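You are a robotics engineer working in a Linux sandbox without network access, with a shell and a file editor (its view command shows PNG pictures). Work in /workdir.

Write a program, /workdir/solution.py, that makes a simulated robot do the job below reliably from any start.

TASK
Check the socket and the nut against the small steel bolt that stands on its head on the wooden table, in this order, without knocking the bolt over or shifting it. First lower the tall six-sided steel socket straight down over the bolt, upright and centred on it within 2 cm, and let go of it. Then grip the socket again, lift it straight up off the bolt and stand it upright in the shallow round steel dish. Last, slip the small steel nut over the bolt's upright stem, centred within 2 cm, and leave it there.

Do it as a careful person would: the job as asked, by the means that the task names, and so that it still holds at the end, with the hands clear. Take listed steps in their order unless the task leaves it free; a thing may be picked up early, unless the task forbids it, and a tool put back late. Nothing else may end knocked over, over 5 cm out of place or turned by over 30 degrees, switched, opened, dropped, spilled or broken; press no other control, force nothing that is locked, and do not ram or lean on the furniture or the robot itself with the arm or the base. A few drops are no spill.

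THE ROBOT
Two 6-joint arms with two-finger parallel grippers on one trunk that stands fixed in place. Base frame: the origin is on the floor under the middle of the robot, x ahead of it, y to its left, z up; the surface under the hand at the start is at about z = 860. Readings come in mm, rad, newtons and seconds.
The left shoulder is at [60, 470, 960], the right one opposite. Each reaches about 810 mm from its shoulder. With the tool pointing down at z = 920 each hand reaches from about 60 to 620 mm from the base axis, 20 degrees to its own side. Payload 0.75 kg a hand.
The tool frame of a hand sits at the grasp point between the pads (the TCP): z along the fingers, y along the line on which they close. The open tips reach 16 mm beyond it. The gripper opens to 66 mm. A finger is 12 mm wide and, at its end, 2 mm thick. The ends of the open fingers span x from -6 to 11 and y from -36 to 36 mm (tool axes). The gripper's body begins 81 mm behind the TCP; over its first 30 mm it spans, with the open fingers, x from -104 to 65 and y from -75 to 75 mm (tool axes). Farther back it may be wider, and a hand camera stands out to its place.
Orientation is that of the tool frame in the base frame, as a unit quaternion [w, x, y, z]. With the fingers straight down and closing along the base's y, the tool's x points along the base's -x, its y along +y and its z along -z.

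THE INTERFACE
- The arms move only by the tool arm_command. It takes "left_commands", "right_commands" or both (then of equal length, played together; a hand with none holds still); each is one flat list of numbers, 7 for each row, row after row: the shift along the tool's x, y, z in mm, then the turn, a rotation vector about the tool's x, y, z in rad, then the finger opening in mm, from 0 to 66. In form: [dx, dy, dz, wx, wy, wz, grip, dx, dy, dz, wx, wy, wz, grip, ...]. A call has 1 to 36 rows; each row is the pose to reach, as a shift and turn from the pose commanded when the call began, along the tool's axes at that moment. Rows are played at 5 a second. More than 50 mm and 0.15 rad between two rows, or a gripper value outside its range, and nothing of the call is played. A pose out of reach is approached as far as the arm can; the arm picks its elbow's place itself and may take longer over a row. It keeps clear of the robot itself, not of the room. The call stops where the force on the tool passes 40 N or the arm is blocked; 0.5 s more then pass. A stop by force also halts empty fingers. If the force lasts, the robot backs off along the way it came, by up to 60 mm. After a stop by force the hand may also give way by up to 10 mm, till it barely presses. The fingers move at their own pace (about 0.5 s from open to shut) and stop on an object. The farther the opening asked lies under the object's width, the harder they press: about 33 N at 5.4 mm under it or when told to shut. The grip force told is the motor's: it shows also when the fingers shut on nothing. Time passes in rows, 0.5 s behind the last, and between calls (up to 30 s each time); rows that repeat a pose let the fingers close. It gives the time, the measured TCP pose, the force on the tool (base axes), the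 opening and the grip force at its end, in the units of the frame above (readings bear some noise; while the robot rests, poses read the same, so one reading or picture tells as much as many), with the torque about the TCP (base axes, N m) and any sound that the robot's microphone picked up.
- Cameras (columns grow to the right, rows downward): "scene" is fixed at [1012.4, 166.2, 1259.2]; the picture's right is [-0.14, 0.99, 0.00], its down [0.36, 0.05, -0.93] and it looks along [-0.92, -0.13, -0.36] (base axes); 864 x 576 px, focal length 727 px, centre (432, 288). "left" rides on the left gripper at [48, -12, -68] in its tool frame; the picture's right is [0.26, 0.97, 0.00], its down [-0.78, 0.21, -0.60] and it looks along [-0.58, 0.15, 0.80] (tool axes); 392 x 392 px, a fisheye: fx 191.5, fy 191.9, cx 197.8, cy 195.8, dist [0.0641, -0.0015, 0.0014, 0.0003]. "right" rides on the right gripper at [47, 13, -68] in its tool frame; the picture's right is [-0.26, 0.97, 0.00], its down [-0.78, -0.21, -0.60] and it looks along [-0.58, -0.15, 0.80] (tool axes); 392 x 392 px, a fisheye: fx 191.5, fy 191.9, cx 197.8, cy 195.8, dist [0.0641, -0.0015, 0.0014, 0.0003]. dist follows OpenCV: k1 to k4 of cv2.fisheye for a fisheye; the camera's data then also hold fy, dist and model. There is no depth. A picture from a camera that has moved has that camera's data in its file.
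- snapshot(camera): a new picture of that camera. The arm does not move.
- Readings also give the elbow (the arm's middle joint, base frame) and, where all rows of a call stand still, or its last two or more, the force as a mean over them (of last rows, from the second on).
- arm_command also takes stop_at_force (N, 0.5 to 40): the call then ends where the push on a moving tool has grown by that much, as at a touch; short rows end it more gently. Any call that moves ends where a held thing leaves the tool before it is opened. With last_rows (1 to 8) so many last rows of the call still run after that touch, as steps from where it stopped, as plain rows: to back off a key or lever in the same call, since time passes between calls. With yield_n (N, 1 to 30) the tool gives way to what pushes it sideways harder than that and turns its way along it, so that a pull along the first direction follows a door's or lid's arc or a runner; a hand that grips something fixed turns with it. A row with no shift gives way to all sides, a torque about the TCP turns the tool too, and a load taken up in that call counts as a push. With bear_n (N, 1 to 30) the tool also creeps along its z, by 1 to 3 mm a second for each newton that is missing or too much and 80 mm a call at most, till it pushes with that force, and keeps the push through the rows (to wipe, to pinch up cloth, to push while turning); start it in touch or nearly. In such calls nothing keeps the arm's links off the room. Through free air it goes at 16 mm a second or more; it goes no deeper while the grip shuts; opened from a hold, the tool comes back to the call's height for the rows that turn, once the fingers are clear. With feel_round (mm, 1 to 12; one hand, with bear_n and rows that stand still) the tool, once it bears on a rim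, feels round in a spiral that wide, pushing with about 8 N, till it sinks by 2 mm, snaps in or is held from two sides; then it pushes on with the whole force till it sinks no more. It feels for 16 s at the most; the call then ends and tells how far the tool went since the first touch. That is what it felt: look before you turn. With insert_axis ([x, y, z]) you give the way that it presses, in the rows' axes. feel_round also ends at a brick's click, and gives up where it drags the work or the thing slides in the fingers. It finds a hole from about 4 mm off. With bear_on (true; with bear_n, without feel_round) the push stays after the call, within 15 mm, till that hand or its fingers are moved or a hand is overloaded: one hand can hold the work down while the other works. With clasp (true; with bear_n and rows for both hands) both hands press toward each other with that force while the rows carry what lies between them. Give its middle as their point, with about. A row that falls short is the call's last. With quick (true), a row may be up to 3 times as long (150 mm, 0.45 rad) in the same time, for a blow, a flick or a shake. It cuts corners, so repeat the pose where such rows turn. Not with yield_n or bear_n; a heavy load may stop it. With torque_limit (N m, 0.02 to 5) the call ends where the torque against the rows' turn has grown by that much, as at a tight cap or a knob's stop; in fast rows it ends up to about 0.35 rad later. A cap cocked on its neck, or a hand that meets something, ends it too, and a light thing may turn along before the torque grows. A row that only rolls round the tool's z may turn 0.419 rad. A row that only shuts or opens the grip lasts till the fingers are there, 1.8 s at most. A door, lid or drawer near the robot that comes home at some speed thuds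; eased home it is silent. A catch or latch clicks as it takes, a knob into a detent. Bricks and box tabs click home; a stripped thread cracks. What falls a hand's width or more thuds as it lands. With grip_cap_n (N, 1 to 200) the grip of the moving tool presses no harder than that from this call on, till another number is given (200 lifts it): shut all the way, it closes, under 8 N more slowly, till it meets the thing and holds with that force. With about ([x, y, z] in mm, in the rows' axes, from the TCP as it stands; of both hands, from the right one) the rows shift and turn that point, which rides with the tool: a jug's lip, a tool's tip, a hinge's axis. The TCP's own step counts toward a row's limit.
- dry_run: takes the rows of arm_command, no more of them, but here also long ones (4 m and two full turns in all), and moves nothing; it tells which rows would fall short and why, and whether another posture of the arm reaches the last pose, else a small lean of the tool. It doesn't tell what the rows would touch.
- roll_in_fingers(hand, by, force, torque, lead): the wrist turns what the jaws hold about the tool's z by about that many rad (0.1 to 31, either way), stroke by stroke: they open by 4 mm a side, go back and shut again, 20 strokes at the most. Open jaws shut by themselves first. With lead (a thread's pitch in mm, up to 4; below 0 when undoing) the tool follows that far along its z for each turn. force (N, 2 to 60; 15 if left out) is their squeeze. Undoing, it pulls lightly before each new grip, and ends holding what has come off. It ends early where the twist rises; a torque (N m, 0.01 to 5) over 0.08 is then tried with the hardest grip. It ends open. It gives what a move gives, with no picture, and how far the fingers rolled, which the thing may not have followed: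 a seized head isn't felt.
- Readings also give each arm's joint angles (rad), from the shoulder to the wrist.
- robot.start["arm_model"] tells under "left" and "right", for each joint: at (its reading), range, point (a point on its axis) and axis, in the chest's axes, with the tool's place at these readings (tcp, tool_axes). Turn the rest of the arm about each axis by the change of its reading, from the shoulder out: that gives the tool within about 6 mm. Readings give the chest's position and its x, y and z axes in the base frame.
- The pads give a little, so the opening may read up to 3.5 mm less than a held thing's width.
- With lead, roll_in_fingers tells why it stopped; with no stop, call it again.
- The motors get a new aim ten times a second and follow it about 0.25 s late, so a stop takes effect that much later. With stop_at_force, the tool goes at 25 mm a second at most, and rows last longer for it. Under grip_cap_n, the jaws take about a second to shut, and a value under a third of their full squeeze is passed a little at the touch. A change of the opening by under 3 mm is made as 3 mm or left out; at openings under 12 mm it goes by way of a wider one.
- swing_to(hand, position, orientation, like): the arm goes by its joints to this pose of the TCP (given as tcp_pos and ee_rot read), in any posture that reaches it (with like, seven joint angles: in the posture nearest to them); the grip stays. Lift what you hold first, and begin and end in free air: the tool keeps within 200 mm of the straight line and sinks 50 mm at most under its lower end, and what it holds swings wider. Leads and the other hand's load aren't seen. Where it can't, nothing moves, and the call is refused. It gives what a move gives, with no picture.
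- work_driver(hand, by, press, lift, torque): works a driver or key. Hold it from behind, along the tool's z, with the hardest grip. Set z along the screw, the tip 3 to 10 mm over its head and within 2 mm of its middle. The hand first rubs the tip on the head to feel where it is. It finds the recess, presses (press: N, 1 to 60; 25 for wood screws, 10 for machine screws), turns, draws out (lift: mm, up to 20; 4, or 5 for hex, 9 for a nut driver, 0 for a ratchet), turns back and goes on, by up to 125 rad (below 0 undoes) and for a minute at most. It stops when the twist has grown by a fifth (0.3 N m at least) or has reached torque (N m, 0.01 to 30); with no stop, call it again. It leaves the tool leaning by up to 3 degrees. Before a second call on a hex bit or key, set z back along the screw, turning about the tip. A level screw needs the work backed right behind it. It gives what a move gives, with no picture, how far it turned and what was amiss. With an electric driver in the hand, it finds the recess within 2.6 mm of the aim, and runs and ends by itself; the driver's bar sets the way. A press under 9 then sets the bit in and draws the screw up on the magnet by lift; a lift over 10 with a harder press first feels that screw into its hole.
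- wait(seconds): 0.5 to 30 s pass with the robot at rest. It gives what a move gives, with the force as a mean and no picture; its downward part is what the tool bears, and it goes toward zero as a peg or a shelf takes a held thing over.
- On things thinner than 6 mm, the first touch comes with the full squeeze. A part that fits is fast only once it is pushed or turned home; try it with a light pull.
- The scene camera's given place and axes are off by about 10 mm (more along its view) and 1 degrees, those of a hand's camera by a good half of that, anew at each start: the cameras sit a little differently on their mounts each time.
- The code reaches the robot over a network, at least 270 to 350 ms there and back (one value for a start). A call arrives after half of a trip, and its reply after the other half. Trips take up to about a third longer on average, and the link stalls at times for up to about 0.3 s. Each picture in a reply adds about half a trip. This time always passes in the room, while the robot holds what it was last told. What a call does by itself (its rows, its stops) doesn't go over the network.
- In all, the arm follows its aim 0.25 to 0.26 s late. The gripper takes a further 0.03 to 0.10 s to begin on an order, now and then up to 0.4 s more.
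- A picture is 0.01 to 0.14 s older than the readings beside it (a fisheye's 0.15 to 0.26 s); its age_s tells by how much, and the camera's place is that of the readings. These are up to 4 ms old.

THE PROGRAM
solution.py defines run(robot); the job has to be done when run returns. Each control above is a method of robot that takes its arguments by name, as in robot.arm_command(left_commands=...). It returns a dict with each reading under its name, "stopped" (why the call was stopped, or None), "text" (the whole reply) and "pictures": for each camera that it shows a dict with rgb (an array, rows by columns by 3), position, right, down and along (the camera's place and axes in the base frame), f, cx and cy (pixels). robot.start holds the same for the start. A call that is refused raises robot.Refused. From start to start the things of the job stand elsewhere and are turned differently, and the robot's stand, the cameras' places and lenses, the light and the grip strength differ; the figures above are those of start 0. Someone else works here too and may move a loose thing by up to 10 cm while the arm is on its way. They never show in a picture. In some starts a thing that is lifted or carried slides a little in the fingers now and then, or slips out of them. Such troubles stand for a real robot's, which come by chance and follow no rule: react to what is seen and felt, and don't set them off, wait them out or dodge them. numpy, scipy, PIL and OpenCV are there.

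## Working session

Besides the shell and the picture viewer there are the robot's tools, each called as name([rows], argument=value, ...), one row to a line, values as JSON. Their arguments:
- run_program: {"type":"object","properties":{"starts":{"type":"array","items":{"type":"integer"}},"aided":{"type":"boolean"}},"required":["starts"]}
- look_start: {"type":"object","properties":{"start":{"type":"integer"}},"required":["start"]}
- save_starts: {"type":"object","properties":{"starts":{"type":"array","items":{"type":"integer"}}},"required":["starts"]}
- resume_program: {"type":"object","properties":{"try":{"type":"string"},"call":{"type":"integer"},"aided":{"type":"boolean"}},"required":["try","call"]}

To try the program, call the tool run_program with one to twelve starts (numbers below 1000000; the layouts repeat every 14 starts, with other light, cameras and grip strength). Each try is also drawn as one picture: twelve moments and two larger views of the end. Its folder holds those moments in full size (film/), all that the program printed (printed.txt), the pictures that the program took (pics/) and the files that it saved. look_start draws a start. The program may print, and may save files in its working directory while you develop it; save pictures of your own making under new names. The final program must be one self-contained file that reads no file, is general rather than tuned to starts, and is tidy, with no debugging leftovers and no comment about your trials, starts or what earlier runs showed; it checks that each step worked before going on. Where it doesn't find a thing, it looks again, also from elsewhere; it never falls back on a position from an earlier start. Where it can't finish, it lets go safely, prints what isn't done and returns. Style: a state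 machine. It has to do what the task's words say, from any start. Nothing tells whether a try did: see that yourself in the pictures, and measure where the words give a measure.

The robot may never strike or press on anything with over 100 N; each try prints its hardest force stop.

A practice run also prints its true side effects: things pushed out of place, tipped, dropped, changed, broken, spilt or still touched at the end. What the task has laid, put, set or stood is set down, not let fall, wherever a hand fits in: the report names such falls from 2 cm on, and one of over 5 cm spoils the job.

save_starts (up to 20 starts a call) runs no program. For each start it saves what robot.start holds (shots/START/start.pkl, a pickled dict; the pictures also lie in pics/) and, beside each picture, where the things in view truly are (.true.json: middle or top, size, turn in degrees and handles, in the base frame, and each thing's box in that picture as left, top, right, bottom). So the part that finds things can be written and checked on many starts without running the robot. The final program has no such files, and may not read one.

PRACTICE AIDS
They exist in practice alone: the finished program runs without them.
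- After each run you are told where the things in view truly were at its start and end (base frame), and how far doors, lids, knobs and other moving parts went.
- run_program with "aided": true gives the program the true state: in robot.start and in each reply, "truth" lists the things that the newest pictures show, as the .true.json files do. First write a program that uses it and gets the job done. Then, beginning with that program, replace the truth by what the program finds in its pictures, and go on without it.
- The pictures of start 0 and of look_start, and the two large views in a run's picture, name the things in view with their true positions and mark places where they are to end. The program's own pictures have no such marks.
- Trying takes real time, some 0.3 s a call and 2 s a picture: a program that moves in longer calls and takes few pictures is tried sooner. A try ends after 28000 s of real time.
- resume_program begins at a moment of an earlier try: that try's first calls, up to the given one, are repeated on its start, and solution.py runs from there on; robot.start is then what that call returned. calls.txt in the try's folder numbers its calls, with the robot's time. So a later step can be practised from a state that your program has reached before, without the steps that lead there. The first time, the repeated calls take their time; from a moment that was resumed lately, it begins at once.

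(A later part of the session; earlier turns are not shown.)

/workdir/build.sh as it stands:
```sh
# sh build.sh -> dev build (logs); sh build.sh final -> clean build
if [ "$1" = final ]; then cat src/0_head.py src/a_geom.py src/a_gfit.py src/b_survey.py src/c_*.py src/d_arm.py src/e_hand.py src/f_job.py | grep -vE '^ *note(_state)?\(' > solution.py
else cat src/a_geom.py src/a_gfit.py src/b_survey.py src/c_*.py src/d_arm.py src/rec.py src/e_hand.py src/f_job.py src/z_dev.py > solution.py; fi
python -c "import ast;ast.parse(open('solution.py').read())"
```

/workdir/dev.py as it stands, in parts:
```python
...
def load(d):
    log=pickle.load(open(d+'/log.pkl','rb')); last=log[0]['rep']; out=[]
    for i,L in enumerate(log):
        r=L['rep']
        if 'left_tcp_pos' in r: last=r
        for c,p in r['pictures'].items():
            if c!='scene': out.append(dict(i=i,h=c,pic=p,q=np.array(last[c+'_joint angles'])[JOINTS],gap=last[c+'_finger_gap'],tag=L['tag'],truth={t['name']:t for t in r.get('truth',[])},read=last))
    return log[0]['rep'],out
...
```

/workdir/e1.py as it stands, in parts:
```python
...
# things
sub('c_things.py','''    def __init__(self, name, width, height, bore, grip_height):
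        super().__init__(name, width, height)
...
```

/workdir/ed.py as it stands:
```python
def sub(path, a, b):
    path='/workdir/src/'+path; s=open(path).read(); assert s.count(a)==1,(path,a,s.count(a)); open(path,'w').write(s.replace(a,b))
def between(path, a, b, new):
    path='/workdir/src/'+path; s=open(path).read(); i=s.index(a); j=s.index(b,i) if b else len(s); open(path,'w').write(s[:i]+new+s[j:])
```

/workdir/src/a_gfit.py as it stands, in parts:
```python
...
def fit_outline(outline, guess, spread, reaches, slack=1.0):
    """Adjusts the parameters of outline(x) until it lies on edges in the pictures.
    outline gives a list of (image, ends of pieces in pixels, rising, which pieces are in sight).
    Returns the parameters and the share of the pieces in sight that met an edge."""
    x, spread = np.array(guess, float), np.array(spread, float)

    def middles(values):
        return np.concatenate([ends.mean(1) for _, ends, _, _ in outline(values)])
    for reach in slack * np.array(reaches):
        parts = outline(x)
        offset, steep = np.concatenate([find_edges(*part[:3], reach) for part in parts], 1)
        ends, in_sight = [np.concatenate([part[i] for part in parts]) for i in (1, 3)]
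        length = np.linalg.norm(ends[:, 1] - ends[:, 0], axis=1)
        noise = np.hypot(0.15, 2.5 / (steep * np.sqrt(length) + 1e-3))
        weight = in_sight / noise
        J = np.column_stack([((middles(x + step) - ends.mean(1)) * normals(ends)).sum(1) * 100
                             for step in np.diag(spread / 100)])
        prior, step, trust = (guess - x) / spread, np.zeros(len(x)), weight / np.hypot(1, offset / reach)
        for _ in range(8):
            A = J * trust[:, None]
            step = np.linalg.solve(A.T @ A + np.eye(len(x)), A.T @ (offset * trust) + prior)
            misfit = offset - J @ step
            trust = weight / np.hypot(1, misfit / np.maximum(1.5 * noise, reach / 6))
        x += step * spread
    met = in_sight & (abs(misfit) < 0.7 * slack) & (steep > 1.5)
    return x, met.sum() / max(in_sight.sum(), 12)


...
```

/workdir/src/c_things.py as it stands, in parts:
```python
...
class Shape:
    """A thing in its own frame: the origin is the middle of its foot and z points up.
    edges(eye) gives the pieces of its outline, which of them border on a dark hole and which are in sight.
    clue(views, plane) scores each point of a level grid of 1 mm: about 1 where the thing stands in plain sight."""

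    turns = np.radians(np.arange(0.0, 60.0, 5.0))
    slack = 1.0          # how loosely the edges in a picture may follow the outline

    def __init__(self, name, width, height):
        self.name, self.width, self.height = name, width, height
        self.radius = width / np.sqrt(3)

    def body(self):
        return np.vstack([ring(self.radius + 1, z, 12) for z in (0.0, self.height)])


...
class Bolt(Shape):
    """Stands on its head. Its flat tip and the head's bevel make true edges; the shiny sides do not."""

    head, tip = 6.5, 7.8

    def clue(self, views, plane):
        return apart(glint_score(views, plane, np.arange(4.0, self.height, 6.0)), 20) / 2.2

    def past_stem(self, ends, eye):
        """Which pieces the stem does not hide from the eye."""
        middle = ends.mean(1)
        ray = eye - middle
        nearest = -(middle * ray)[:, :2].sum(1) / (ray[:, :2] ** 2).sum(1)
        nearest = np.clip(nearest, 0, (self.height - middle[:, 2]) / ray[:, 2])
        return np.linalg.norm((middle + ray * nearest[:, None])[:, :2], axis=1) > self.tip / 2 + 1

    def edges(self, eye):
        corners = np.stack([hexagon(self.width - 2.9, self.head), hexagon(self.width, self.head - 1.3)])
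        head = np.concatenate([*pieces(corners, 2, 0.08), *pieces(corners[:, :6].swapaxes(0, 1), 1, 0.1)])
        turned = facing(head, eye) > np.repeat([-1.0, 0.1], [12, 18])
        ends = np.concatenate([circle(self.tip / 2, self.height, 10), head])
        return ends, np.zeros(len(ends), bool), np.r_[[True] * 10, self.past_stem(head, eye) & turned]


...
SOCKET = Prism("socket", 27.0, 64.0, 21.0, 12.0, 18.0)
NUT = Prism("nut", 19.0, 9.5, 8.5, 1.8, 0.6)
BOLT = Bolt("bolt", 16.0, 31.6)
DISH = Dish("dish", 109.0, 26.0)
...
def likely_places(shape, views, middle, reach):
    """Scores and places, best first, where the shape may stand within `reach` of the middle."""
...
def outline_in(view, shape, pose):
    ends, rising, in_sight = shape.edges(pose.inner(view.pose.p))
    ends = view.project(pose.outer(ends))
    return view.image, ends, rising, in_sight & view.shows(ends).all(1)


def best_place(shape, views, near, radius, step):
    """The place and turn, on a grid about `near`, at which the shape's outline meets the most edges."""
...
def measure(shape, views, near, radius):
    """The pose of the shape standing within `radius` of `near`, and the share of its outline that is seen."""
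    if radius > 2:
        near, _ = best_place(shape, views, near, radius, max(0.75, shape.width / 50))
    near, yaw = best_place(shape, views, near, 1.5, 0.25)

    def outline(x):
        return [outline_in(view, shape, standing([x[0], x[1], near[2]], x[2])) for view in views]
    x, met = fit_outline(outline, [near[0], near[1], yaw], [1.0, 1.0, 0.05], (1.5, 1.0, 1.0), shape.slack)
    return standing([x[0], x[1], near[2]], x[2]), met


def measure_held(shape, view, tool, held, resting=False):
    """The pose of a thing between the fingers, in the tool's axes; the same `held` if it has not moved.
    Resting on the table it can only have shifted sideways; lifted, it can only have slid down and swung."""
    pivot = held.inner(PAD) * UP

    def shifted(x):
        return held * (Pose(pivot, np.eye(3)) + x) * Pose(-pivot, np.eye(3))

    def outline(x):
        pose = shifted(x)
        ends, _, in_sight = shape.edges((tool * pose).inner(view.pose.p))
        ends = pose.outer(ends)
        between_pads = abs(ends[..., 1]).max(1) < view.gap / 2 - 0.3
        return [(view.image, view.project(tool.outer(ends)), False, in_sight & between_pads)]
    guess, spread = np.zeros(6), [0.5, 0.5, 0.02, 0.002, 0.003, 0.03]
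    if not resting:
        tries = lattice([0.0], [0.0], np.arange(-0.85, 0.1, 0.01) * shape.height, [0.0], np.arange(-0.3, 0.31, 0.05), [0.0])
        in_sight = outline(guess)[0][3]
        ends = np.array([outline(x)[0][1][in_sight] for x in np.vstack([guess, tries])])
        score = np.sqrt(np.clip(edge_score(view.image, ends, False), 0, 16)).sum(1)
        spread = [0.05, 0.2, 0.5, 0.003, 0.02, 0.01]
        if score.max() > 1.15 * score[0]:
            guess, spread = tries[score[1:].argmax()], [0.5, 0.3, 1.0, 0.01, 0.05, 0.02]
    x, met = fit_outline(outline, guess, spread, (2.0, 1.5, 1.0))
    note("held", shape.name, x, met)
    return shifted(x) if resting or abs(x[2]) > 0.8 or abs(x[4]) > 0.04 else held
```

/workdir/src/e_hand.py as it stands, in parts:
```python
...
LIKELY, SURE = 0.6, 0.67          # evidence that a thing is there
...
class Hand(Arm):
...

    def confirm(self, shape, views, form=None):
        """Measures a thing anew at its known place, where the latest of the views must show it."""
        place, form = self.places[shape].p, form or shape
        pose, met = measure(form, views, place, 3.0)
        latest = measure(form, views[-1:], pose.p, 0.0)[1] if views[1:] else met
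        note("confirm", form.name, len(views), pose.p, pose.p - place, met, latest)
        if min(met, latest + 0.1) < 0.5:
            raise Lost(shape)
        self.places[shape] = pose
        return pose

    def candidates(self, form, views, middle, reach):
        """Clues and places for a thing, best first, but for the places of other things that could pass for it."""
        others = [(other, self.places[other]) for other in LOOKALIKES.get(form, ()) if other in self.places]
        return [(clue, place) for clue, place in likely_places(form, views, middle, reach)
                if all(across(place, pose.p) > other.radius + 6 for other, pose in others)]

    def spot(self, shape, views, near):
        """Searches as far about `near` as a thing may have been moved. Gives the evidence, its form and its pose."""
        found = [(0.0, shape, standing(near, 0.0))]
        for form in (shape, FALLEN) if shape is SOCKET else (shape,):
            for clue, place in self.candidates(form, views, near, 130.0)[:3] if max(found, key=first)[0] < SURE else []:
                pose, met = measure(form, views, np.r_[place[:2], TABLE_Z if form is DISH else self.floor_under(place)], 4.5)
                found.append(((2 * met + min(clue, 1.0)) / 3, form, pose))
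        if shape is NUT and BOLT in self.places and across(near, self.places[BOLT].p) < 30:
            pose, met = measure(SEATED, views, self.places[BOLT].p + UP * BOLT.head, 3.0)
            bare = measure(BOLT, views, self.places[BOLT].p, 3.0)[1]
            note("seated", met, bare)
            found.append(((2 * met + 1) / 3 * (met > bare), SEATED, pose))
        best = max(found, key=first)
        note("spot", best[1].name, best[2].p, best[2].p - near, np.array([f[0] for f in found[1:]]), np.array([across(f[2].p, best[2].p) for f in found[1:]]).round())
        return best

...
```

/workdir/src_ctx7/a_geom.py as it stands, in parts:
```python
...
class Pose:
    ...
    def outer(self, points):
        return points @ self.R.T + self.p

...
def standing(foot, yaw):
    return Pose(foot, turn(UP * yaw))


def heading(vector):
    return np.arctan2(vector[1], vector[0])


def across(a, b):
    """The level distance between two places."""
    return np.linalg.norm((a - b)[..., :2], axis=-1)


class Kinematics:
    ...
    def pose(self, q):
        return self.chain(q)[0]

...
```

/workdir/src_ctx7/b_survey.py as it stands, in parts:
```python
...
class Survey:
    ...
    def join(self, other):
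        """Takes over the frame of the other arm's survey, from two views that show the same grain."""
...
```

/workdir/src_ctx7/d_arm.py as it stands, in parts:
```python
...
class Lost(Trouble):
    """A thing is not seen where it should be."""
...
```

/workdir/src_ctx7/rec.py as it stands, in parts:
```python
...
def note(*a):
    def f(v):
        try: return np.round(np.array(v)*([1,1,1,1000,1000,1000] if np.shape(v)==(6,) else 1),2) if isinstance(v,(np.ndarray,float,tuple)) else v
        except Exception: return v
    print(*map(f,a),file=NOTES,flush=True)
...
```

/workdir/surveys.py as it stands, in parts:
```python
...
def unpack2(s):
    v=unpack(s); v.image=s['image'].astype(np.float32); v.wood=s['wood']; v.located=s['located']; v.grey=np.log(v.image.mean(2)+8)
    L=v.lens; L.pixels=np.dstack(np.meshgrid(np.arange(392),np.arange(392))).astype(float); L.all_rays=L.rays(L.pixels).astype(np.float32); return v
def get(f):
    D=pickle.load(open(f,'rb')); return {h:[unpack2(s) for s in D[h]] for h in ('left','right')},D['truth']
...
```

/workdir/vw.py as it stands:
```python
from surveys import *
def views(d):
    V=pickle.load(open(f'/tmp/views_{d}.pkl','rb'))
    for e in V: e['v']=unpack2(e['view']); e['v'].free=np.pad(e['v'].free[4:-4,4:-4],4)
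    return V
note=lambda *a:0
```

```bash
cd /workdir && sleep 100; cat /tmp/v1.log; cat > t_cases.py <<'EOF'
"""collects sets of views of the bolt with its true yaw -> /tmp/cases.pkl"""
import pickle,glob,numpy as np
out=[]
for f in sorted(glob.glob('/tmp/views_0*.pkl')):
    V=pickle.load(open(f,'rb'))
    for k,e in enumerate(V[:-1]):
        if e['tag']=='bring' and V[k+1]['tag']=='line_up' and e['load']=='nut' and 'bolt' in V[k+1]['places']:
            t=e['truth']['bolt']; ty=[t[q] for q in('yaw','turn','turned') if q in t][0]
            out.append(dict(run=f[11:-4],k=k,kind='near',views=[V[j]['view'] for j in (k-2,k-1,k)],place=V[k+1]['places']['bolt'][0],yaw=ty))
        if e['tag']=='find' and V[k-1]['tag']=='find' and 'bolt' in e['places'] and 'bolt' in V[k+1]['places'] and not np.allclose(e['places']['bolt'][1],V[k+1]['places']['bolt'][1]):
            t=e['truth']['bolt']; ty=[t[q] for q in('yaw','turn','turned') if q in t][0]
            out.append(dict(run=f[11:-4],k=k,kind='far',views=[V[j]['view'] for j in (k-1,k)],place=V[k+1]['places']['bolt'][0],yaw=ty))
pickle.dump(out,open('/tmp/cases.pkl','wb')); print(len(out))
EOF
python t_cases.py; cat > t_byaw.py <<'EOF'
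from vw import *
C=pickle.load(open('/tmp/cases.pkl','rb'))
for c in C:
    c['v']=[unpack2(v) for v in c['views']]
def err(pose,c): return (np.degrees(heading(pose.R[:,0]))-c['yaw']-1+30)%60-30
if __name__=='__main__':
  for c in C:
    vs=c['v']; pose,met=measure(BOLT,vs,c['place'],3.0)
    near,yaw=best_place(BOLT,vs,c['place'],1.5,0.25)
    res=[]
    for y0 in np.radians(np.arange(0,60,7.5)):
        def outline(x): return [outline_in(v,BOLT,standing([x[0],x[1],860],x[2])) for v in vs]
        x,m=fit_outline(outline,[near[0],near[1],y0],[1,1,0.15],(1.5,1.5,1,1))
        res.append((m,err(standing(near,x[2]),c)))
    res.sort(reverse=True)
    print(c['run'],c['k'],c['kind'],'%.1f %.2f'%(err(pose,c),met),'grid %.0f'%err(standing(near,yaw),c),'|',' '.join('%.1f(%.2f)'%(e,m) for m,e in res[:4]))
EOF
python t_byaw.py
```

```text
runs/029_start6 98
runs/029_start14 60
runs/029_start18 103
85
023_start1 13 far -2.6 0.75 grid -3 | -2.4(0.75) -2.5(0.75) -2.7(0.75) -18.3(0.73)
023_start1 41 far -0.2 0.67 grid -3 | -0.3(0.67) -0.4(0.67) -0.4(0.67) -0.6(0.67)
023_start1 51 near -1.6 0.81 grid -3 | -1.4(0.85) -1.7(0.81) -1.4(0.81) -1.5(0.81)
023_start1 55 far -9.7 0.59 grid -10 | -9.0(0.59) -6.2(0.57) 21.4(0.54) 29.3(0.52)
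023_start1 59 far 16.1 0.33 grid 15 | 15.6(0.17) -4.0(0.17) -6.3(0.17) -8.8(0.17)
023_start1 63 far -4.1 0.60 grid -5 | -2.1(0.64) -10.7(0.61) -1.1(0.60) 6.5(0.59)
023_start1 65 far 9.1 0.62 grid 10 | -21.0(0.64) 4.3(0.62) 7.1(0.58) 0.9(0.57)
023_start1 101 far 9.8 0.50 grid 5 | -1.2(0.63) -0.9(0.57) 11.5(0.57) -24.0(0.55)
023_start2 13 far -2.3 0.76 grid 2 | -1.6(0.76) -1.9(0.76) -2.3(0.76) 13.1(0.67)
023_start2 24 far -1.5 0.35 grid -3 | -14.1(0.35) 27.1(0.33) 12.7(0.30) 16.3(0.29)
023_start2 60 far 5.1 0.52 grid 2 | -11.1(0.55) 4.6(0.54) 29.3(0.53) 5.1(0.52)
023_start2 69 far -7.0 0.63 grid -8 | -7.4(0.69) -7.3(0.67) -6.5(0.61) 28.0(0.60)
023_start2 73 far -0.1 0.79 grid 2 | -0.1(0.79) -0.2(0.79) -0.4(0.79) -0.4(0.79)
023_start2 77 far 5.4 0.69 grid 7 | 5.3(0.69) 5.1(0.69) 5.3(0.66) -15.3(0.58)
023_start2 82 far -3.7 0.73 grid -3 | -3.0(0.76) -4.0(0.71) -4.5(0.69) 14.7(0.65)
023_start2 98 far -6.7 0.69 grid -8 | 26.1(0.73) -5.6(0.73) -6.1(0.73) -4.8(0.69)
023_start2 102 far 0.2 0.87 grid 2 | 0.2(0.87) 0.0(0.85) -0.2(0.85) -25.2(0.81)
025_start2 13 far 7.6 0.64 grid 7 | 25.6(0.68) 24.6(0.68) -18.9(0.66) -12.3(0.63)
025_start2 42 far -2.3 0.88 grid -8 | 0.2(0.88) 0.1(0.88) 0.1(0.88) 13.7(0.80)
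025_start2 55 far -0.9 0.85 grid -3 | -0.2(0.85) -0.3(0.85) -0.4(0.85) -0.6(0.85)
025_start2 65 near -0.4 0.87 grid 7 | -0.9(0.87) -0.6(0.87) -0.6(0.87) -0.7(0.87)
025_start2 69 near -0.9 0.87 grid -8 | -0.4(0.88) -0.5(0.87) -0.5(0.87) -0.5(0.87)
025_start2 73 near -1.3 0.89 grid -8 | -1.1(0.91) -0.9(0.91) -1.0(0.91) -1.0(0.89)
025_start2 77 far -0.5 0.81 grid -3 | -0.0(0.83) -0.2(0.81) -0.4(0.81) 0.1(0.79)
025_start2 81 far 5.5 0.58 grid 7 | 16.6(0.66) -11.7(0.66) -12.6(0.63) 6.2(0.62)
025_start2 86 far -1.3 0.80 grid -3 | -0.5(0.80) -0.7(0.80) -1.0(0.80) -1.1(0.80)
025_start2 99 near -1.2 0.82 grid -3 | -0.8(0.82) -1.2(0.82) -0.6(0.80) -1.0(0.80)
025_start3 13 far 13.0 0.77 grid 10 | -2.1(0.84) -2.4(0.84) -2.6(0.84) 16.5(0.77)
025_start3 81 far -12.8 0.71 grid -15 | -3.2(0.80) -3.2(0.78) -3.3(0.78) 12.4(0.75)
025_start3 85 far 1.0 0.70 grid 0 | -13.2(0.75) 21.7(0.73) -4.5(0.73) 15.0(0.71)
025_start3 96 far -0.6 0.72 grid 0 | -1.8(0.75) 0.3(0.74) -0.3(0.72) -0.6(0.72)
025_start3 106 near -1.8 0.83 grid -10 | -1.5(0.83) -1.6(0.83) -1.6(0.83) -1.6(0.83)
025_start6 13 far 0.1 0.89 grid 4 | 17.3(0.89) -0.3(0.89) -0.3(0.89) -0.4(0.89)
029_start13 13 far -1.8 0.77 grid -5 | 0.1(0.80) 0.7(0.78) 0.9(0.78) 0.9(0.78)
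029_start13 59 far -0.8 0.82 grid -5 | 2.0(0.80) 1.7(0.80) -17.5(0.79) 19.0(0.77)
029_start13 70 near 0.8 0.77 grid 0 | -1.8(0.82) 1.1(0.80) 0.8(0.79) 0.8(0.79)
029_start13 75 far 2.5 0.73 grid 10 | 1.6(0.80) 1.3(0.78) 1.8(0.78) 1.7(0.78)
029_start13 86 near 0.3 0.84 grid 0 | 0.2(0.86) 0.3(0.84) 0.4(0.84) 0.3(0.84)
029_start13 90 near 0.5 0.82 grid 0 | 0.6(0.84) 0.6(0.84) 0.6(0.84) 0.5(0.83)
029_start14 13 far -1.1 0.81 grid -1 | -1.0(0.81) -1.1(0.81) -1.2(0.81) 8.5(0.80)
029_start14 44 far 1.3 0.79 grid -1 | 23.3(0.81) 1.9(0.81) 1.8(0.79) 1.6(0.79)
029_start14 56 near -0.5 0.80 grid -1 | -0.5(0.86) -0.4(0.83) -0.5(0.82) -0.5(0.80)
029_start15 13 far -1.4 0.90 grid -3 | -1.2(0.90) -1.2(0.90) -1.3(0.90) -1.3(0.90)
029_start15 26 far -1.7 0.82 grid -3 | -1.6(0.82) -1.6(0.82) -1.6(0.82) -1.6(0.82)
029_start15 54 far 0.3 0.85 grid 2 | -0.3(0.85) -0.3(0.85) -0.4(0.85) -0.7(0.85)
029_start15 58 far -2.9 0.80 grid -13 | -1.1(0.82) 12.4(0.81) -1.7(0.80) -1.7(0.80)
029_start15 68 far -0.5 0.76 grid -13 | -0.7(0.76) -0.8(0.76) -0.8(0.76) -0.9(0.75)
029_start15 80 far -1.8 0.78 grid -3 | -1.6(0.78) -1.7(0.78) -1.8(0.78) -12.2(0.73)
029_start15 91 near -1.3 0.83 grid 2 | -1.3(0.84) -1.3(0.84) -1.3(0.83) -1.4(0.83)
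029_start18 13 far -4.4 0.83 grid -11 | -2.3(0.83) -3.0(0.83) -2.5(0.81) -3.0(0.81)
029_start18 45 far 4.2 0.88 grid 9 | 3.9(0.90) 3.7(0.90) 3.5(0.90) 2.9(0.90)
029_start18 50 far 2.1 0.94 grid 9 | 1.4(0.94) 1.3(0.94) 1.0(0.94) 0.9(0.94)
029_start18 65 far 2.7 0.86 grid 9 | 2.0(0.86) 1.8(0.86) 1.5(0.84) 0.8(0.84)
029_start18 76 near 0.5 0.92 grid 4 | 0.4(0.93) 0.5(0.92) 0.4(0.92) 0.4(0.92)
029_start18 80 near 0.7 0.85 grid 4 | 0.7(0.87) 0.6(0.87) 0.5(0.87) 0.6(0.85)
029_start18 84 near 0.1 0.84 grid 4 | -0.1(0.89) -0.2(0.89) 0.0(0.84) 0.0(0.84)
029_start18 88 far 1.5 0.92 grid 9 | 0.1(0.98) 0.0(0.96) 0.6(0.94) 0.6(0.94)
029_start18 99 near 0.7 0.84 grid 4 | 0.7(0.85) 0.6(0.85) 0.6(0.84) 0.6(0.84)
029_start23 13 far 10.9 0.66 grid 13 | -1.4(0.75) -1.4(0.75) -1.0(0.73) -3.7(0.71)
029_start23 44 far -1.9 0.73 grid -12 | -0.6(0.78) 16.2(0.75) 15.8(0.75) -18.5(0.73)
029_start23 56 near 8.4 0.72 grid 18 | 0.4(0.83) 0.5(0.82) 0.5(0.80) 0.5(0.80)
029_start23 60 near 1.8 0.71 grid 13 | 0.1(0.80) 0.1(0.80) 0.0(0.80) 0.1(0.79)
029_start23 64 near 9.6 0.71 grid 18 | 0.4(0.77) 0.3(0.77) 1.0(0.76) 0.4(0.76)
029_start23 68 far 16.0 0.74 grid 13 | -22.3(0.78) -29.2(0.76) 18.2(0.75) 17.8(0.75)
029_start23 79 near 8.3 0.73 grid 18 | 1.2(0.82) 1.0(0.79) 1.0(0.79) 0.9(0.79)
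029_start23 83 near 2.5 0.76 grid 13 | 0.8(0.84) 0.8(0.84) 0.8(0.83) 0.8(0.83)
029_start23 87 near 0.5 0.83 grid 3 | 0.6(0.84) 0.5(0.84) 0.5(0.84) 0.5(0.83)
029_start23 91 far -0.5 0.75 grid -7 | 0.5(0.78) 0.5(0.78) 0.4(0.78) 0.1(0.74)
029_start23 102 near 2.8 0.72 grid 13 | -0.0(0.81) -0.0(0.81) 0.1(0.79) 0.0(0.77)
029_start23 106 near 0.1 0.84 grid 8 | 0.0(0.87) -0.1(0.87) 0.1(0.86) 0.1(0.84)
029_start23 110 near -0.2 0.88 grid -2 | -0.0(0.88) -0.1(0.88) -0.2(0.88) -0.1(0.87)
029_start23 114 far -0.5 0.72 grid -7 | -0.1(0.76) 0.2(0.71) 0.1(0.71) 0.1(0.71)
029_start23 125 near 7.4 0.74 grid 18 | 0.9(0.82) 0.6(0.79) 0.7(0.77) 0.7(0.77)
029_start23 129 far 15.9 0.63 grid 13 | 1.5(0.78) 1.8(0.76) 1.6(0.76) 1.1(0.76)
029_start23 140 near 0.3 0.85 grid 3 | 0.3(0.88) 0.4(0.87) 0.3(0.87) 0.3(0.85)
029_start23 146 far -0.3 0.76 grid -7 | 0.8(0.80) 0.7(0.80) 0.6(0.80) -0.1(0.76)
029_start23 158 far -2.9 0.76 grid -7 | -2.8(0.78) 0.1(0.76) 19.1(0.75) 19.0(0.75)
029_start23 169 near 0.4 0.76 grid 3 | 0.2(0.79) 0.4(0.78) 0.3(0.78) 0.3(0.76)
029_start6 13 far -1.3 0.93 grid -1 | -0.9(0.93) -1.1(0.93) -1.3(0.93) -1.4(0.93)
029_start6 51 far -0.3 0.78 grid -1 | -0.5(0.81) -0.1(0.80) -0.2(0.80) -0.3(0.80)
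029_start6 67 far 2.5 0.83 grid 4 | 2.3(0.83) 2.0(0.83) 2.0(0.83) 1.9(0.83)
029_start6 69 far 0.4 0.78 grid 4 | 0.1(0.80) 0.0(0.80) -0.1(0.80) 0.1(0.78)
029_start6 80 far 2.4 0.74 grid 4 | -18.3(0.79) 1.5(0.78) 2.3(0.74) 2.3(0.74)
029_start6 82 far -1.5 0.77 grid -1 | -1.7(0.81) -1.8(0.81) -1.9(0.79) 10.9(0.77)
029_start6 94 near -0.7 0.85 grid -1 | -0.4(0.85) -0.6(0.85) -0.6(0.85) -0.7(0.85)
```

```bash
cd /workdir && python - <<'EOF'
from ed import *
C='c_things.py'
between(C,'    x, met = fit_outline(outline, [near[0], near[1], yaw]','\n\ndef measure_held','''    fits = [fit_outline(outline, [near[0], near[1], yaw + twist], [1.0, 1.0, 0.15], (1.5, 1.5, 1.0, 1.0), shape.slack)
            for twist in shape.twists]
    x = max(fits, key=lambda fit: fit[1])[0]
    return standing([x[0], x[1], near[2]], x[2]), fits[0][1]
''')
sub(C,'''    slack = 1.0 ''','''    twists = [0.0]          # further turns from which its outline is fitted, where the best one is hard to tell
    slack = 1.0 ''')
sub(C,'''    head, tip = 6.5, 7.8
''','''    head, tip = 6.5, 7.8
    twists = np.radians([0, 10, -10, 20, -20])
''')
EOF
sh build.sh; cat > t_b2.py <<'EOF'
from t_byaw import *
E={'near':[],'far':[]}; t=time.time()
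for c in C:
    pose,met=measure(BOLT,c['v'],c['place'],3.0); E[c['kind']].append((err(pose,c),met))
for k,e in E.items(): print(k,np.array(e)[:,0].round(1)); print(np.percentile(np.array(e)[:,1],[0,5,50]))
print((time.time()-t)/len(C))
M=[]
for c in C[::3]:
    for d in ([40,0,0],[-25,30,0]): M.append(measure(BOLT,c['v'],c['place']+d,3.0)[1])
print('absent',np.percentile(M,[50,90,100]))
EOF
python t_b2.py
```

```text
near [-1.3 -0.6 -0.5 -1.  -0.8 -1.6 -0.2  0.4  0.6 -0.4 -1.3  0.4  0.6 -0.8  0.6  0.5  0.1  0.4  1.   0.8  0.6  0.1 -0.1  0.   1.1  0.3  0.4 -0.7]
[0.74 0.75 0.83]
far [ -2.4  -0.3  -9.   17.1  -2.1   6.5  -0.8  -2.1 -11.   -1.7  -7.4  -0.3   5.1  15.8  -6.1   0.2  26.6   0.1  -0.4  -0.4   6.2  -1.1  -2.3  -3.3  14.5  -0.7  -0.3   0.7
   1.3   1.2  -1.7   1.9  -1.3  -1.6  -0.9  -2.   -0.9  -1.7  -2.8   2.6   1.5   1.6   0.2  -1.3  -0.3  18.    0.4   0.1   1.5   0.6  -2.5  -1.3  -0.1   2.    0.1   1.9
  -1.7]
[0.31 0.52 0.78]
0.12076415174147662
absent [0.36 0.5  0.61]
```

```bash
cd /workdir && cat > t_mover.py <<'EOF'
import pickle,glob,sys,numpy as np
for d in sorted(sum([glob.glob(f'runs/{a}*') for a in sys.argv[1:]],[])):
    try: L=pickle.load(open(d+'/log.pkl','rb'))
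    except Exception as e: continue
    last={}; r0=None
    for i,l in enumerate(L):
        r=l['rep']
        if 'left_tcp_pos' in r: prev,r0=r0,r
        for t in r.get('truth',[]):
            if 'centre' not in t: continue
            c=np.array(t['centre'])
            if t['name'] in last:
                j,c0=last[t['name']]
                dist=min(np.linalg.norm(c-r0[h+'_tcp_pos']) for h in('left','right'))
                if np.linalg.norm(c-c0)>15 and abs(c[2]-c0[2])<2 and min(r0['left_finger_gap'],r0['right_finger_gap'])>40 or np.linalg.norm(c-c0)>15 and dist>70:
                    print(d[5:],j,i,l['tag'],t['name'],c0,c-c0,'hand from old place',[int(min(np.linalg.norm(c0-x[h+'_tcp_pos']) for h in('left','right'))) for x in (prev,r0)],r0['time_s'])
            last[t['name']]=(i,c)
EOF
python t_mover.py 01 02 2>&1 | cut -c1-200 | head -40
```

```text
014_start3 95 96 bring bolt [406.  -4. 876.] [ 29.   5. -10.] hand from old place [81, 249] 193.7
014_start3 95 96 bring parts dish [603.  54. 873.] [65. -2.  0.] hand from old place [224, 91] 193.7
015_start5 43 44 bring deep plug socket [338. 193. 939.] [145. -98. -65.] hand from old place [17, 121] 85.0
016_start4 29 30 take nut [ 358. -134.  865.] [-4. 70.  0.] hand from old place [106, 51] 64.6
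016_start8 29 30 take nut [311. -93. 865.] [-27. -95.   0.] hand from old place [99, 52] 67.6
021_start1 27 28 take nut [300.  -4. 865.] [-57.  30.   0.] hand from old place [102, 53] 59.6
021_start10 28 29 take nut [263. -50. 865.] [  9. -56.   0.] hand from old place [100, 50] 62.2
023_start2 171 172 bring deep plug socket [293.  33. 903.] [-15. -75. -29.] hand from old place [52, 86] 350.0
024_start12 143 144 bring bolt [ 387. -112.  876.] [  5.  47. -10.] hand from old place [53, 91] 355.5
024_start5 143 144 bring mixing cup [ 350. -200.  911.] [ 27. -12.   0.] hand from old place [102, 146] 305.7
025_start12 134 135 take nut [ 256. -174.  865.] [70.  2.  0.] hand from old place [194, 52] 304.8
025_start13 109 110 take deep plug socket [408. -42. 892.] [-24.  42. -18.] hand from old place [20, 52] 228.5
025_start13 109 110 take bolt [408. -41. 876.] [-14.  13.  -9.] hand from old place [35, 68] 228.5
025_start2 376 377 take nut [284.  20. 865.] [-18. -93.   0.] hand from old place [106, 57] 695.9
029_start18 138 139 take nut [ 358. -134.  865.] [56. -4.  0.] hand from old place [142, 57] 302.3
```

```bash
cd /workdir && cat > t_pres.py <<'EOF'
from vw import *
S={'socket':SOCKET,'nut':NUT,'bolt':BOLT,'dish':DISH}; R={}
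def clue_at(shape,vs,p):
    c=[(cl,pl) for cl,pl in likely_places(shape,vs,p,25.0) if across(pl,p)<6]
    return c[0][0] if c else 0.0
for d in ['029_start6','029_start13','029_start14','029_start15','029_start18','029_start23']:
    V=views(d)
    for k,e in enumerate(V[:-1]):
        if e['tag']=='take' and not e['load']:
            n=min([n for n in('socket','nut') if n in e['places']],key=lambda n:across(e['places'][n][0],e['tool'][0])); kind=n+' %d'%(0 if V[k-1]['tag']!='take' else 1 if V[k-2]['tag']!='take' else 2)
        elif e['tag']=='bring' and V[k+1]['tag']=='line_up':
            n='bolt' if e['load']=='nut' or 'dish' not in e['places'] or across(e['places']['bolt'][0],e['tool'][0])<across(e['places']['dish'][0],e['tool'][0]) else 'dish'; kind=n+' with '+e['load']
        else: continue
        p=V[k+1]['places'].get(n,e['places'][n])[0]
        a=standing(p,heading(e['tool'][1][:,1])); off=60 if n=='dish' else 28
        row=[]
        for q in (p,a.outer(np.array([0,off,0.])),a.outer(np.array([0,-off,0.]))):
            row+=[measure(S[n],[e['v']],q,0.0)[1],clue_at(S[n],[e['v']],q)]
        R.setdefault(kind,[]).append(row)
for k,r in sorted(R.items()):
    r=np.array(r); print(k,len(r),'met',np.sort(r[:,0])[:5],'absent',np.sort(r[:,[2,4]].ravel())[::-1][:5],'| clue',np.sort(r[:,1])[:5],'absent',np.sort(r[:,[3,5]].ravel())[::-1][:5])
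EOF
python t_pres.py; grep -B3 "TROUBLE the bolt is not" runs/029_start6/notes.txt | cut -c1-150
```

```text
bolt with nut 22 met [0.62 0.67 0.68 0.69 0.72] absent [0.82 0.62 0.54 0.54 0.5 ] | clue [0.   0.   0.14 0.65 0.68] absent [0.17 0.   0.   0.   0.  ]
bolt with socket 8 met [0.84 0.85 0.85 0.85 0.88] absent [0.59 0.5  0.5  0.5  0.44] | clue [0.   0.28 0.29 0.42 0.57] absent [0. 0. 0. 0. 0.]
dish with socket 6 met [0.83 0.91 0.93 0.96 0.96] absent [0.75 0.72 0.67 0.47 0.4 ] | clue [0.4  0.44 0.48 0.51 0.53] absent [0. 0. 0. 0. 0.]
nut 0 19 met [0.12 0.87 0.87 0.87 0.91] absent [0.55 0.52 0.46 0.45 0.45] | clue [0.   0.54 0.55 0.56 0.7 ] absent [0.05 0.02 0.   0.   0.  ]
nut 1 18 met [0.83 0.83 0.88 0.88 0.88] absent [0.56 0.56 0.46 0.46 0.44] | clue [0.56 0.57 0.6  0.73 0.74] absent [0.26 0.09 0.03 0.   0.  ]
nut 2 18 met [0.83 0.85 0.88 0.88 0.88] absent [0.69 0.5  0.46 0.46 0.44] | clue [0.57 0.6  0.64 0.65 0.75] absent [0.33 0.04 0.03 0.   0.  ]
socket 0 14 met [0.86 0.86 0.88 0.89 0.9 ] absent [0.55 0.42 0.39 0.39 0.39] | clue [0.7  0.78 0.79 0.8  0.81] absent [0.17 0.08 0.07 0.07 0.07]
socket 1 14 met [0.72 0.89 0.89 0.93 0.93] absent [0.55 0.53 0.5  0.48 0.47] | clue [0.   0.   0.35 0.4  0.66] absent [0.1  0.1  0.03 0.   0.  ]
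socket 2 14 met [0.68 0.83 0.9  0.93 0.94] absent [0.65 0.57 0.52 0.5  0.47] | clue [0. 0. 0. 0. 0.] absent [0.1  0.08 0.   0.   0.  ]
move over [479.04 -22.99 946.24] [511.79 -55.64 945.8 ] []
look [450.82 -98.22 980.88] True
spot bolt [545.82   9.96 860.  ] [0.26 0.23 0.  ] [0.58 0.28 0.33] [  0. 198. 172.]
TROUBLE the bolt is not seen where it was expected [512.26 -56.02 943.49]
```

```bash
cd /workdir && python - <<'EOF'
import glob,re,numpy as np
R={}
for f in glob.glob('runs/02[4-9]*/notes.txt'):
    for l in open(f):
        if l.startswith('spot'):
            n=l.split('[')[0][5:].strip(); a=[np.array(x.split(),float) for x in re.findall(r'\[([^\]]*)\]',l)]
            if len(a)<4 or not len(a[2]): continue
            R.setdefault(n,[[],[]]); R[n][0].append(a[2].max()); R[n][1]+=list(a[2][a[3]>15])
for n,(t,o) in R.items(): print(n,len(t),np.sort(t)[:12],'others',np.sort(o)[::-1][:10])
EOF
cat > t_dish.py <<'EOF'
from vw import *
import glob
for f in ['025_start3','025_start2','025_start6','029_start6','029_start13','029_start18']:
    V=views(f)
    for k,e in enumerate(V[:-1]):
        if e['tag']=='find' and V[k-1]['tag']=='find' and 'dish' in e['places'] and 'dish' in V[k+1]['places'] and not np.allclose(e['places']['dish'][0],V[k+1]['places']['dish'][0]):
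            p=V[k+1]['places']['dish'][0]; vs=[V[k-1]['v'],e['v']]; out=[]
            for thr in (1.5,2.5,3.3):
                THR[0]=thr
                out.append([round(measure(DISH,vs,p+d,3.0)[1],2) for d in ([0,0,0],[-130,0,0],[-60,-100,0],[-50,50,0])])
            print(f,k,*out)
EOF
sed -i 's/^from vw import \*/from vw import *\nimport inspect as I\nTHR=[1.5]\nsrc=open("src\/a_gfit.py").read().replace("(steep > 1.5)","(steep > THR[0])"); exec(src); exec(open("src\/c_things.py").read())/' t_dish.py; python t_dish.py
```

```text
bolt 98 [0.3  0.31 0.45 0.45 0.46 0.48 0.49 0.49 0.51 0.54 0.58 0.59] others [0.63 0.57 0.54 0.47 0.46 0.45 0.45 0.44 0.44 0.44]
socket 93 [0.81 0.82 0.84 0.86 0.86 0.87 0.89 0.89 0.9  0.9  0.9  0.9 ] others [371.23 311.36 297.     0.54   0.52   0.52   0.51   0.47   0.46   0.46]
dish 31 [0.29 0.3  0.56 0.6  0.62 0.63 0.69 0.72 0.73 0.75 0.76 0.76] others [0.66 0.53 0.5  0.49 0.48 0.47 0.46 0.45 0.45 0.43]
nut 61 [0.37 0.77 0.79 0.81 0.81 0.82 0.82 0.83 0.83 0.84 0.84 0.85] others [0.43 0.42 0.41 0.41 0.4  0.4  0.4  0.4  0.39 0.39]
nut on the bolt 8 [0.64 0.7  0.87 0.88 0.88 0.93 0.94 0.95] others [0.47 0.46 0.42 0.42 0.37 0.36 0.35 0.32 0.32 0.3 ]
fallen socket 3 [379.72 891.44 898.58] others [5.7209e+02 4.3194e+02 4.1243e+02 3.7367e+02 2.8595e+02 2.6347e+02
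 3.6000e-01 3.1000e-01 2.9000e-01 2.7000e-01]
025_start3 32 [np.float64(0.95), np.float64(0.41), np.float64(0.54), np.float64(0.28)] [np.float64(0.95), np.float64(0.1), np.float64(0.16), np.float64(0.14)] [np.float64(0.91), np.float64(0.08), np.float64(0.08), np.float64(0.04)]
025_start3 34 [np.float64(0.0), np.float64(0.0), np.float64(0.0), np.float64(0.0)] [np.float64(0.0), np.float64(0.0), np.float64(0.0), np.float64(0.0)] [np.float64(0.0), np.float64(0.0), np.float64(0.0), np.float64(0.0)]
025_start3 52 [np.float64(0.86), np.float64(0.45), np.float64(0.41), np.float64(0.33)] [np.float64(0.86), np.float64(0.26), np.float64(0.17), np.float64(0.11)] [np.float64(0.86), np.float64(0.1), np.float64(0.07), np.float64(0.04)]
025_start3 65 [np.float64(0.96), np.float64(0.42), np.float64(0.5), np.float64(0.35)] [np.float64(0.95), np.float64(0.08), np.float64(0.19), np.float64(0.08)] [np.float64(0.93), np.float64(0.03), np.float64(0.0), np.float64(0.07)]
025_start3 67 [np.float64(0.92), np.float64(0.28), np.float64(0.6), np.float64(0.3)] [np.float64(0.9), np.float64(0.09), np.float64(0.36), np.float64(0.13)] [np.float64(0.9), np.float64(0.03), np.float64(0.16), np.float64(0.08)]
025_start2 28 [np.float64(0.94), np.float64(0.43), np.float64(0.41), np.float64(0.18)] [np.float64(0.94), np.float64(0.23), np.float64(0.24), np.float64(0.08)] [np.float64(0.91), np.float64(0.03), np.float64(0.14), np.float64(0.04)]
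025_start6 28 [np.float64(0.96), np.float64(0.43), np.float64(0.54), np.float64(0.49)] [np.float64(0.96), np.float64(0.25), np.float64(0.33), np.float64(0.29)] [np.float64(0.96), np.float64(0.19), np.float64(0.25), np.float64(0.22)]
029_start6 35 [np.float64(1.0), np.float64(0.36), np.float64(0.55), np.float64(0.4)] [np.float64(1.0), np.float64(0.19), np.float64(0.32), np.float64(0.24)] [np.float64(1.0), np.float64(0.08), np.float64(0.18), np.float64(0.17)]
029_start13 29 [np.float64(0.94), np.float64(0.65), np.float64(0.57), np.float64(0.88)] [np.float64(0.94), np.float64(0.4), np.float64(0.32), np.float64(0.47)] [np.float64(0.94), np.float64(0.15), np.float64(0.13), np.float64(0.41)]
029_start13 33 [np.float64(0.94), np.float64(0.35), np.float64(0.37), np.float64(0.44)] [np.float64(0.92), np.float64(0.29), np.float64(0.08), np.float64(0.27)] [np.float64(0.92), np.float64(0.24), np.float64(0.0), np.float64(0.02)]
029_start13 43 [np.float64(0.98), np.float64(0.28), np.float64(0.39), np.float64(0.37)] [np.float64(0.98), np.float64(0.17), np.float64(0.18), np.float64(0.12)] [np.float64(0.98), np.float64(0.11), np.float64(0.09), np.float64(0.05)]
029_start18 29 [np.float64(0.92), np.float64(0.27), np.float64(0.23), np.float64(0.18)] [np.float64(0.9), np.float64(0.1), np.float64(0.08), np.float64(0.07)] [np.float64(0.84), np.float64(0.02), np.float64(0.07), np.float64(0.03)]
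```

```bash
cd /workdir && python - <<'EOF'
from ed import *
sub('a_gfit.py','(abs(misfit) < 0.7 * slack) & (steep > 1.5)','(abs(misfit) < 0.7 * slack) & (steep > 1.5 * slack)')
import glob,re,numpy as np
for f in sorted(glob.glob('runs/02[459]*/notes.txt')):
    last=''
    for l in open(f):
        if l.startswith('=='): last=l
        if l.startswith('spot bolt'):
            a=[np.array(x.split(),float) for x in re.findall(r'\[([^\]]*)\]',l)]
            if len(a)>3 and len(a[2]) and (a[2].max()<0.68 or (a[2][a[3]>15]>0.52).any()): print(f[5:-10],last.split()[2:4],re.findall(r"'bolt', (\[[^\]]*\], \d+)",last),l[10:].strip())
EOF
```

```text
024_start12 ['170', 'left'] ['[392, -65, 866], 98'] [384.69 -66.49 860.  ] [-3.93 45.25  0.  ] [0.45 0.39 0.35] [  0. 217.  60.]
024_start12 ['170', 'left'] ['[392, -65, 866], 98'] [380.54 -67.23 860.  ] [-8.08 44.5   0.  ] [0.54 0.34 0.28] [  0. 220.  80.]
024_start12 ['210', 'left'] ['[392, -65, 866], 98'] [389.27 -67.23 860.  ] [ 2.51 -2.    0.  ] [0.49 0.38 0.29] [  0. 165.  62.]
024_start12 ['210', 'left'] ['[392, -65, 866], 98'] [389.58 -66.79 860.  ] [ 2.82 -1.55  0.  ] [0.48 0.41 0.23] [  0. 171.  63.]
024_start12 ['223', 'right'] ['[392, -65, 866], 98'] [357.26  29.31 860.  ] [ 10.5  -51.45   0.  ] [0.31 0.26 0.2 ] [ 0. 64. 46.]
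024_start12 ['223', 'right'] ['[392, -65, 866], 98'] [467.7 130.3 860. ] [120.94  49.53   0.  ] [0.25 0.22 0.3 ] [113. 153.   0.]
024_start12 ['299', 'right'] ['[392, -65, 866], 98'] [373.05 -73.95 860.  ] [139.29  99.28   0.  ] [0.49 0.36 0.37] [  0. 126. 176.]
024_start12 ['299', 'right'] ['[392, -65, 866], 98'] [373.13 -68.82 860.  ] [139.36 104.42   0.  ] [0.45 0.33 0.3 ] [  0. 126. 239.]
024_start12 ['313', 'right'] ['[392, -65, 866], 98'] [388.58 -66.48 860.  ] [-0.18 -0.25  0.  ] [0.46 0.27 0.38] [  0.  63. 176.]
024_start12 ['313', 'right'] ['[392, -65, 866], 98'] [388.06 -65.15 860.  ] [-0.7   1.09  0.  ] [0.51 0.35 0.25] [  0. 177.  56.]
024_start6 ['26', 'left'] ['[555, 6, 876], 0'] [546.69  -5.08 860.  ] [0.93 0.16 0.  ] [0.67 0.43 0.24] [  0. 144. 149.]
025_start12 ['140', 'right'] ['[388, -113, 876], 0'] [ 387.84 -109.66  860.  ] [ 0.1  -0.02  0.  ] [0.63 0.82 0.41] [ 84.   0. 171.]
029_start15 ['196', 'left'] ['[343, 87, 876], 0'] [339.62  79.77 860.  ] [ 0.13 -0.05  0.  ] [0.84 0.37 0.54] [  0.  80. 106.]
029_start18 ['145', 'right'] ['[419, -63, 876], 0'] [411.69 -53.84 860.  ] [ 0.05 -0.02  0.  ] [0.96 0.57 0.32] [  0.  74. 184.]
029_start6 ['177', 'left'] ['[555, 6, 876], 0'] [545.56   9.73 860.  ] [-0.27 -1.74  0.  ] [0.62 0.27 0.44] [  0. 192. 141.]
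029_start6 ['177', 'left'] ['[555, 6, 876], 0'] [545.82   9.96 860.  ] [0.26 0.23 0.  ] [0.58 0.28 0.33] [  0. 198. 172.]
029_start6 ['218', 'left'] ['[555, 6, 876], 0'] [545.74  10.13 860.  ] [ 0.98 -2.63  0.  ] [0.64 0.35 0.41] [  0. 176.  62.]
029_start6 ['218', 'left'] ['[555, 6, 876], 0'] [545.94   9.9  860.  ] [ 0.19 -0.23  0.  ] [0.62 0.29 0.47] [  0.  65. 166.]
029_start6 ['267', 'right'] ['[555, 6, 876], 0'] [545.59  10.16 860.  ] [-0.34  0.26  0.  ] [0.59 0.39 0.38] [  0. 192. 109.]
029_start6 ['267', 'right'] ['[555, 6, 876], 0'] [545.97   9.91 860.  ] [ 0.38 -0.26  0.  ] [0.62 0.45 0.25] [  0. 170.  89.]
```

```bash
cd /workdir && python - <<'EOF'
from ed import *
H='e_hand.py'
between(H,'    def confirm(self','    def candidates','''    def confirm(self, shape, views):
        """Measures a thing anew at its known place, where the latest of the views must show it."""
        place = self.places[shape].p
        pose = measure(shape, views, place, 3.0)[0]
        met = measure(shape, views[-1:], pose.p, 0.0)[1]
        clues = [clue for clue, spot in likely_places(shape, views[-1:], pose.p, 25.0) if across(spot, pose.p) < 6]
        note("confirm", shape.name, len(views), pose.p, pose.p - place, met, np.array(clues))
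        if met + max([0.0, *clues]) / 2 < LIKELY:
            raise Lost(shape)
        self.places[shape] = pose
        return pose

''')
sub(H,'found.append(((2 * met + min(clue, 1.0)) / 3, form, pose))','found.append(((2 * met + np.clip(clue, met - 0.3, 1.0)) / 3, form, pose))')
EOF
sh build.sh
```

```text
(no output)
```

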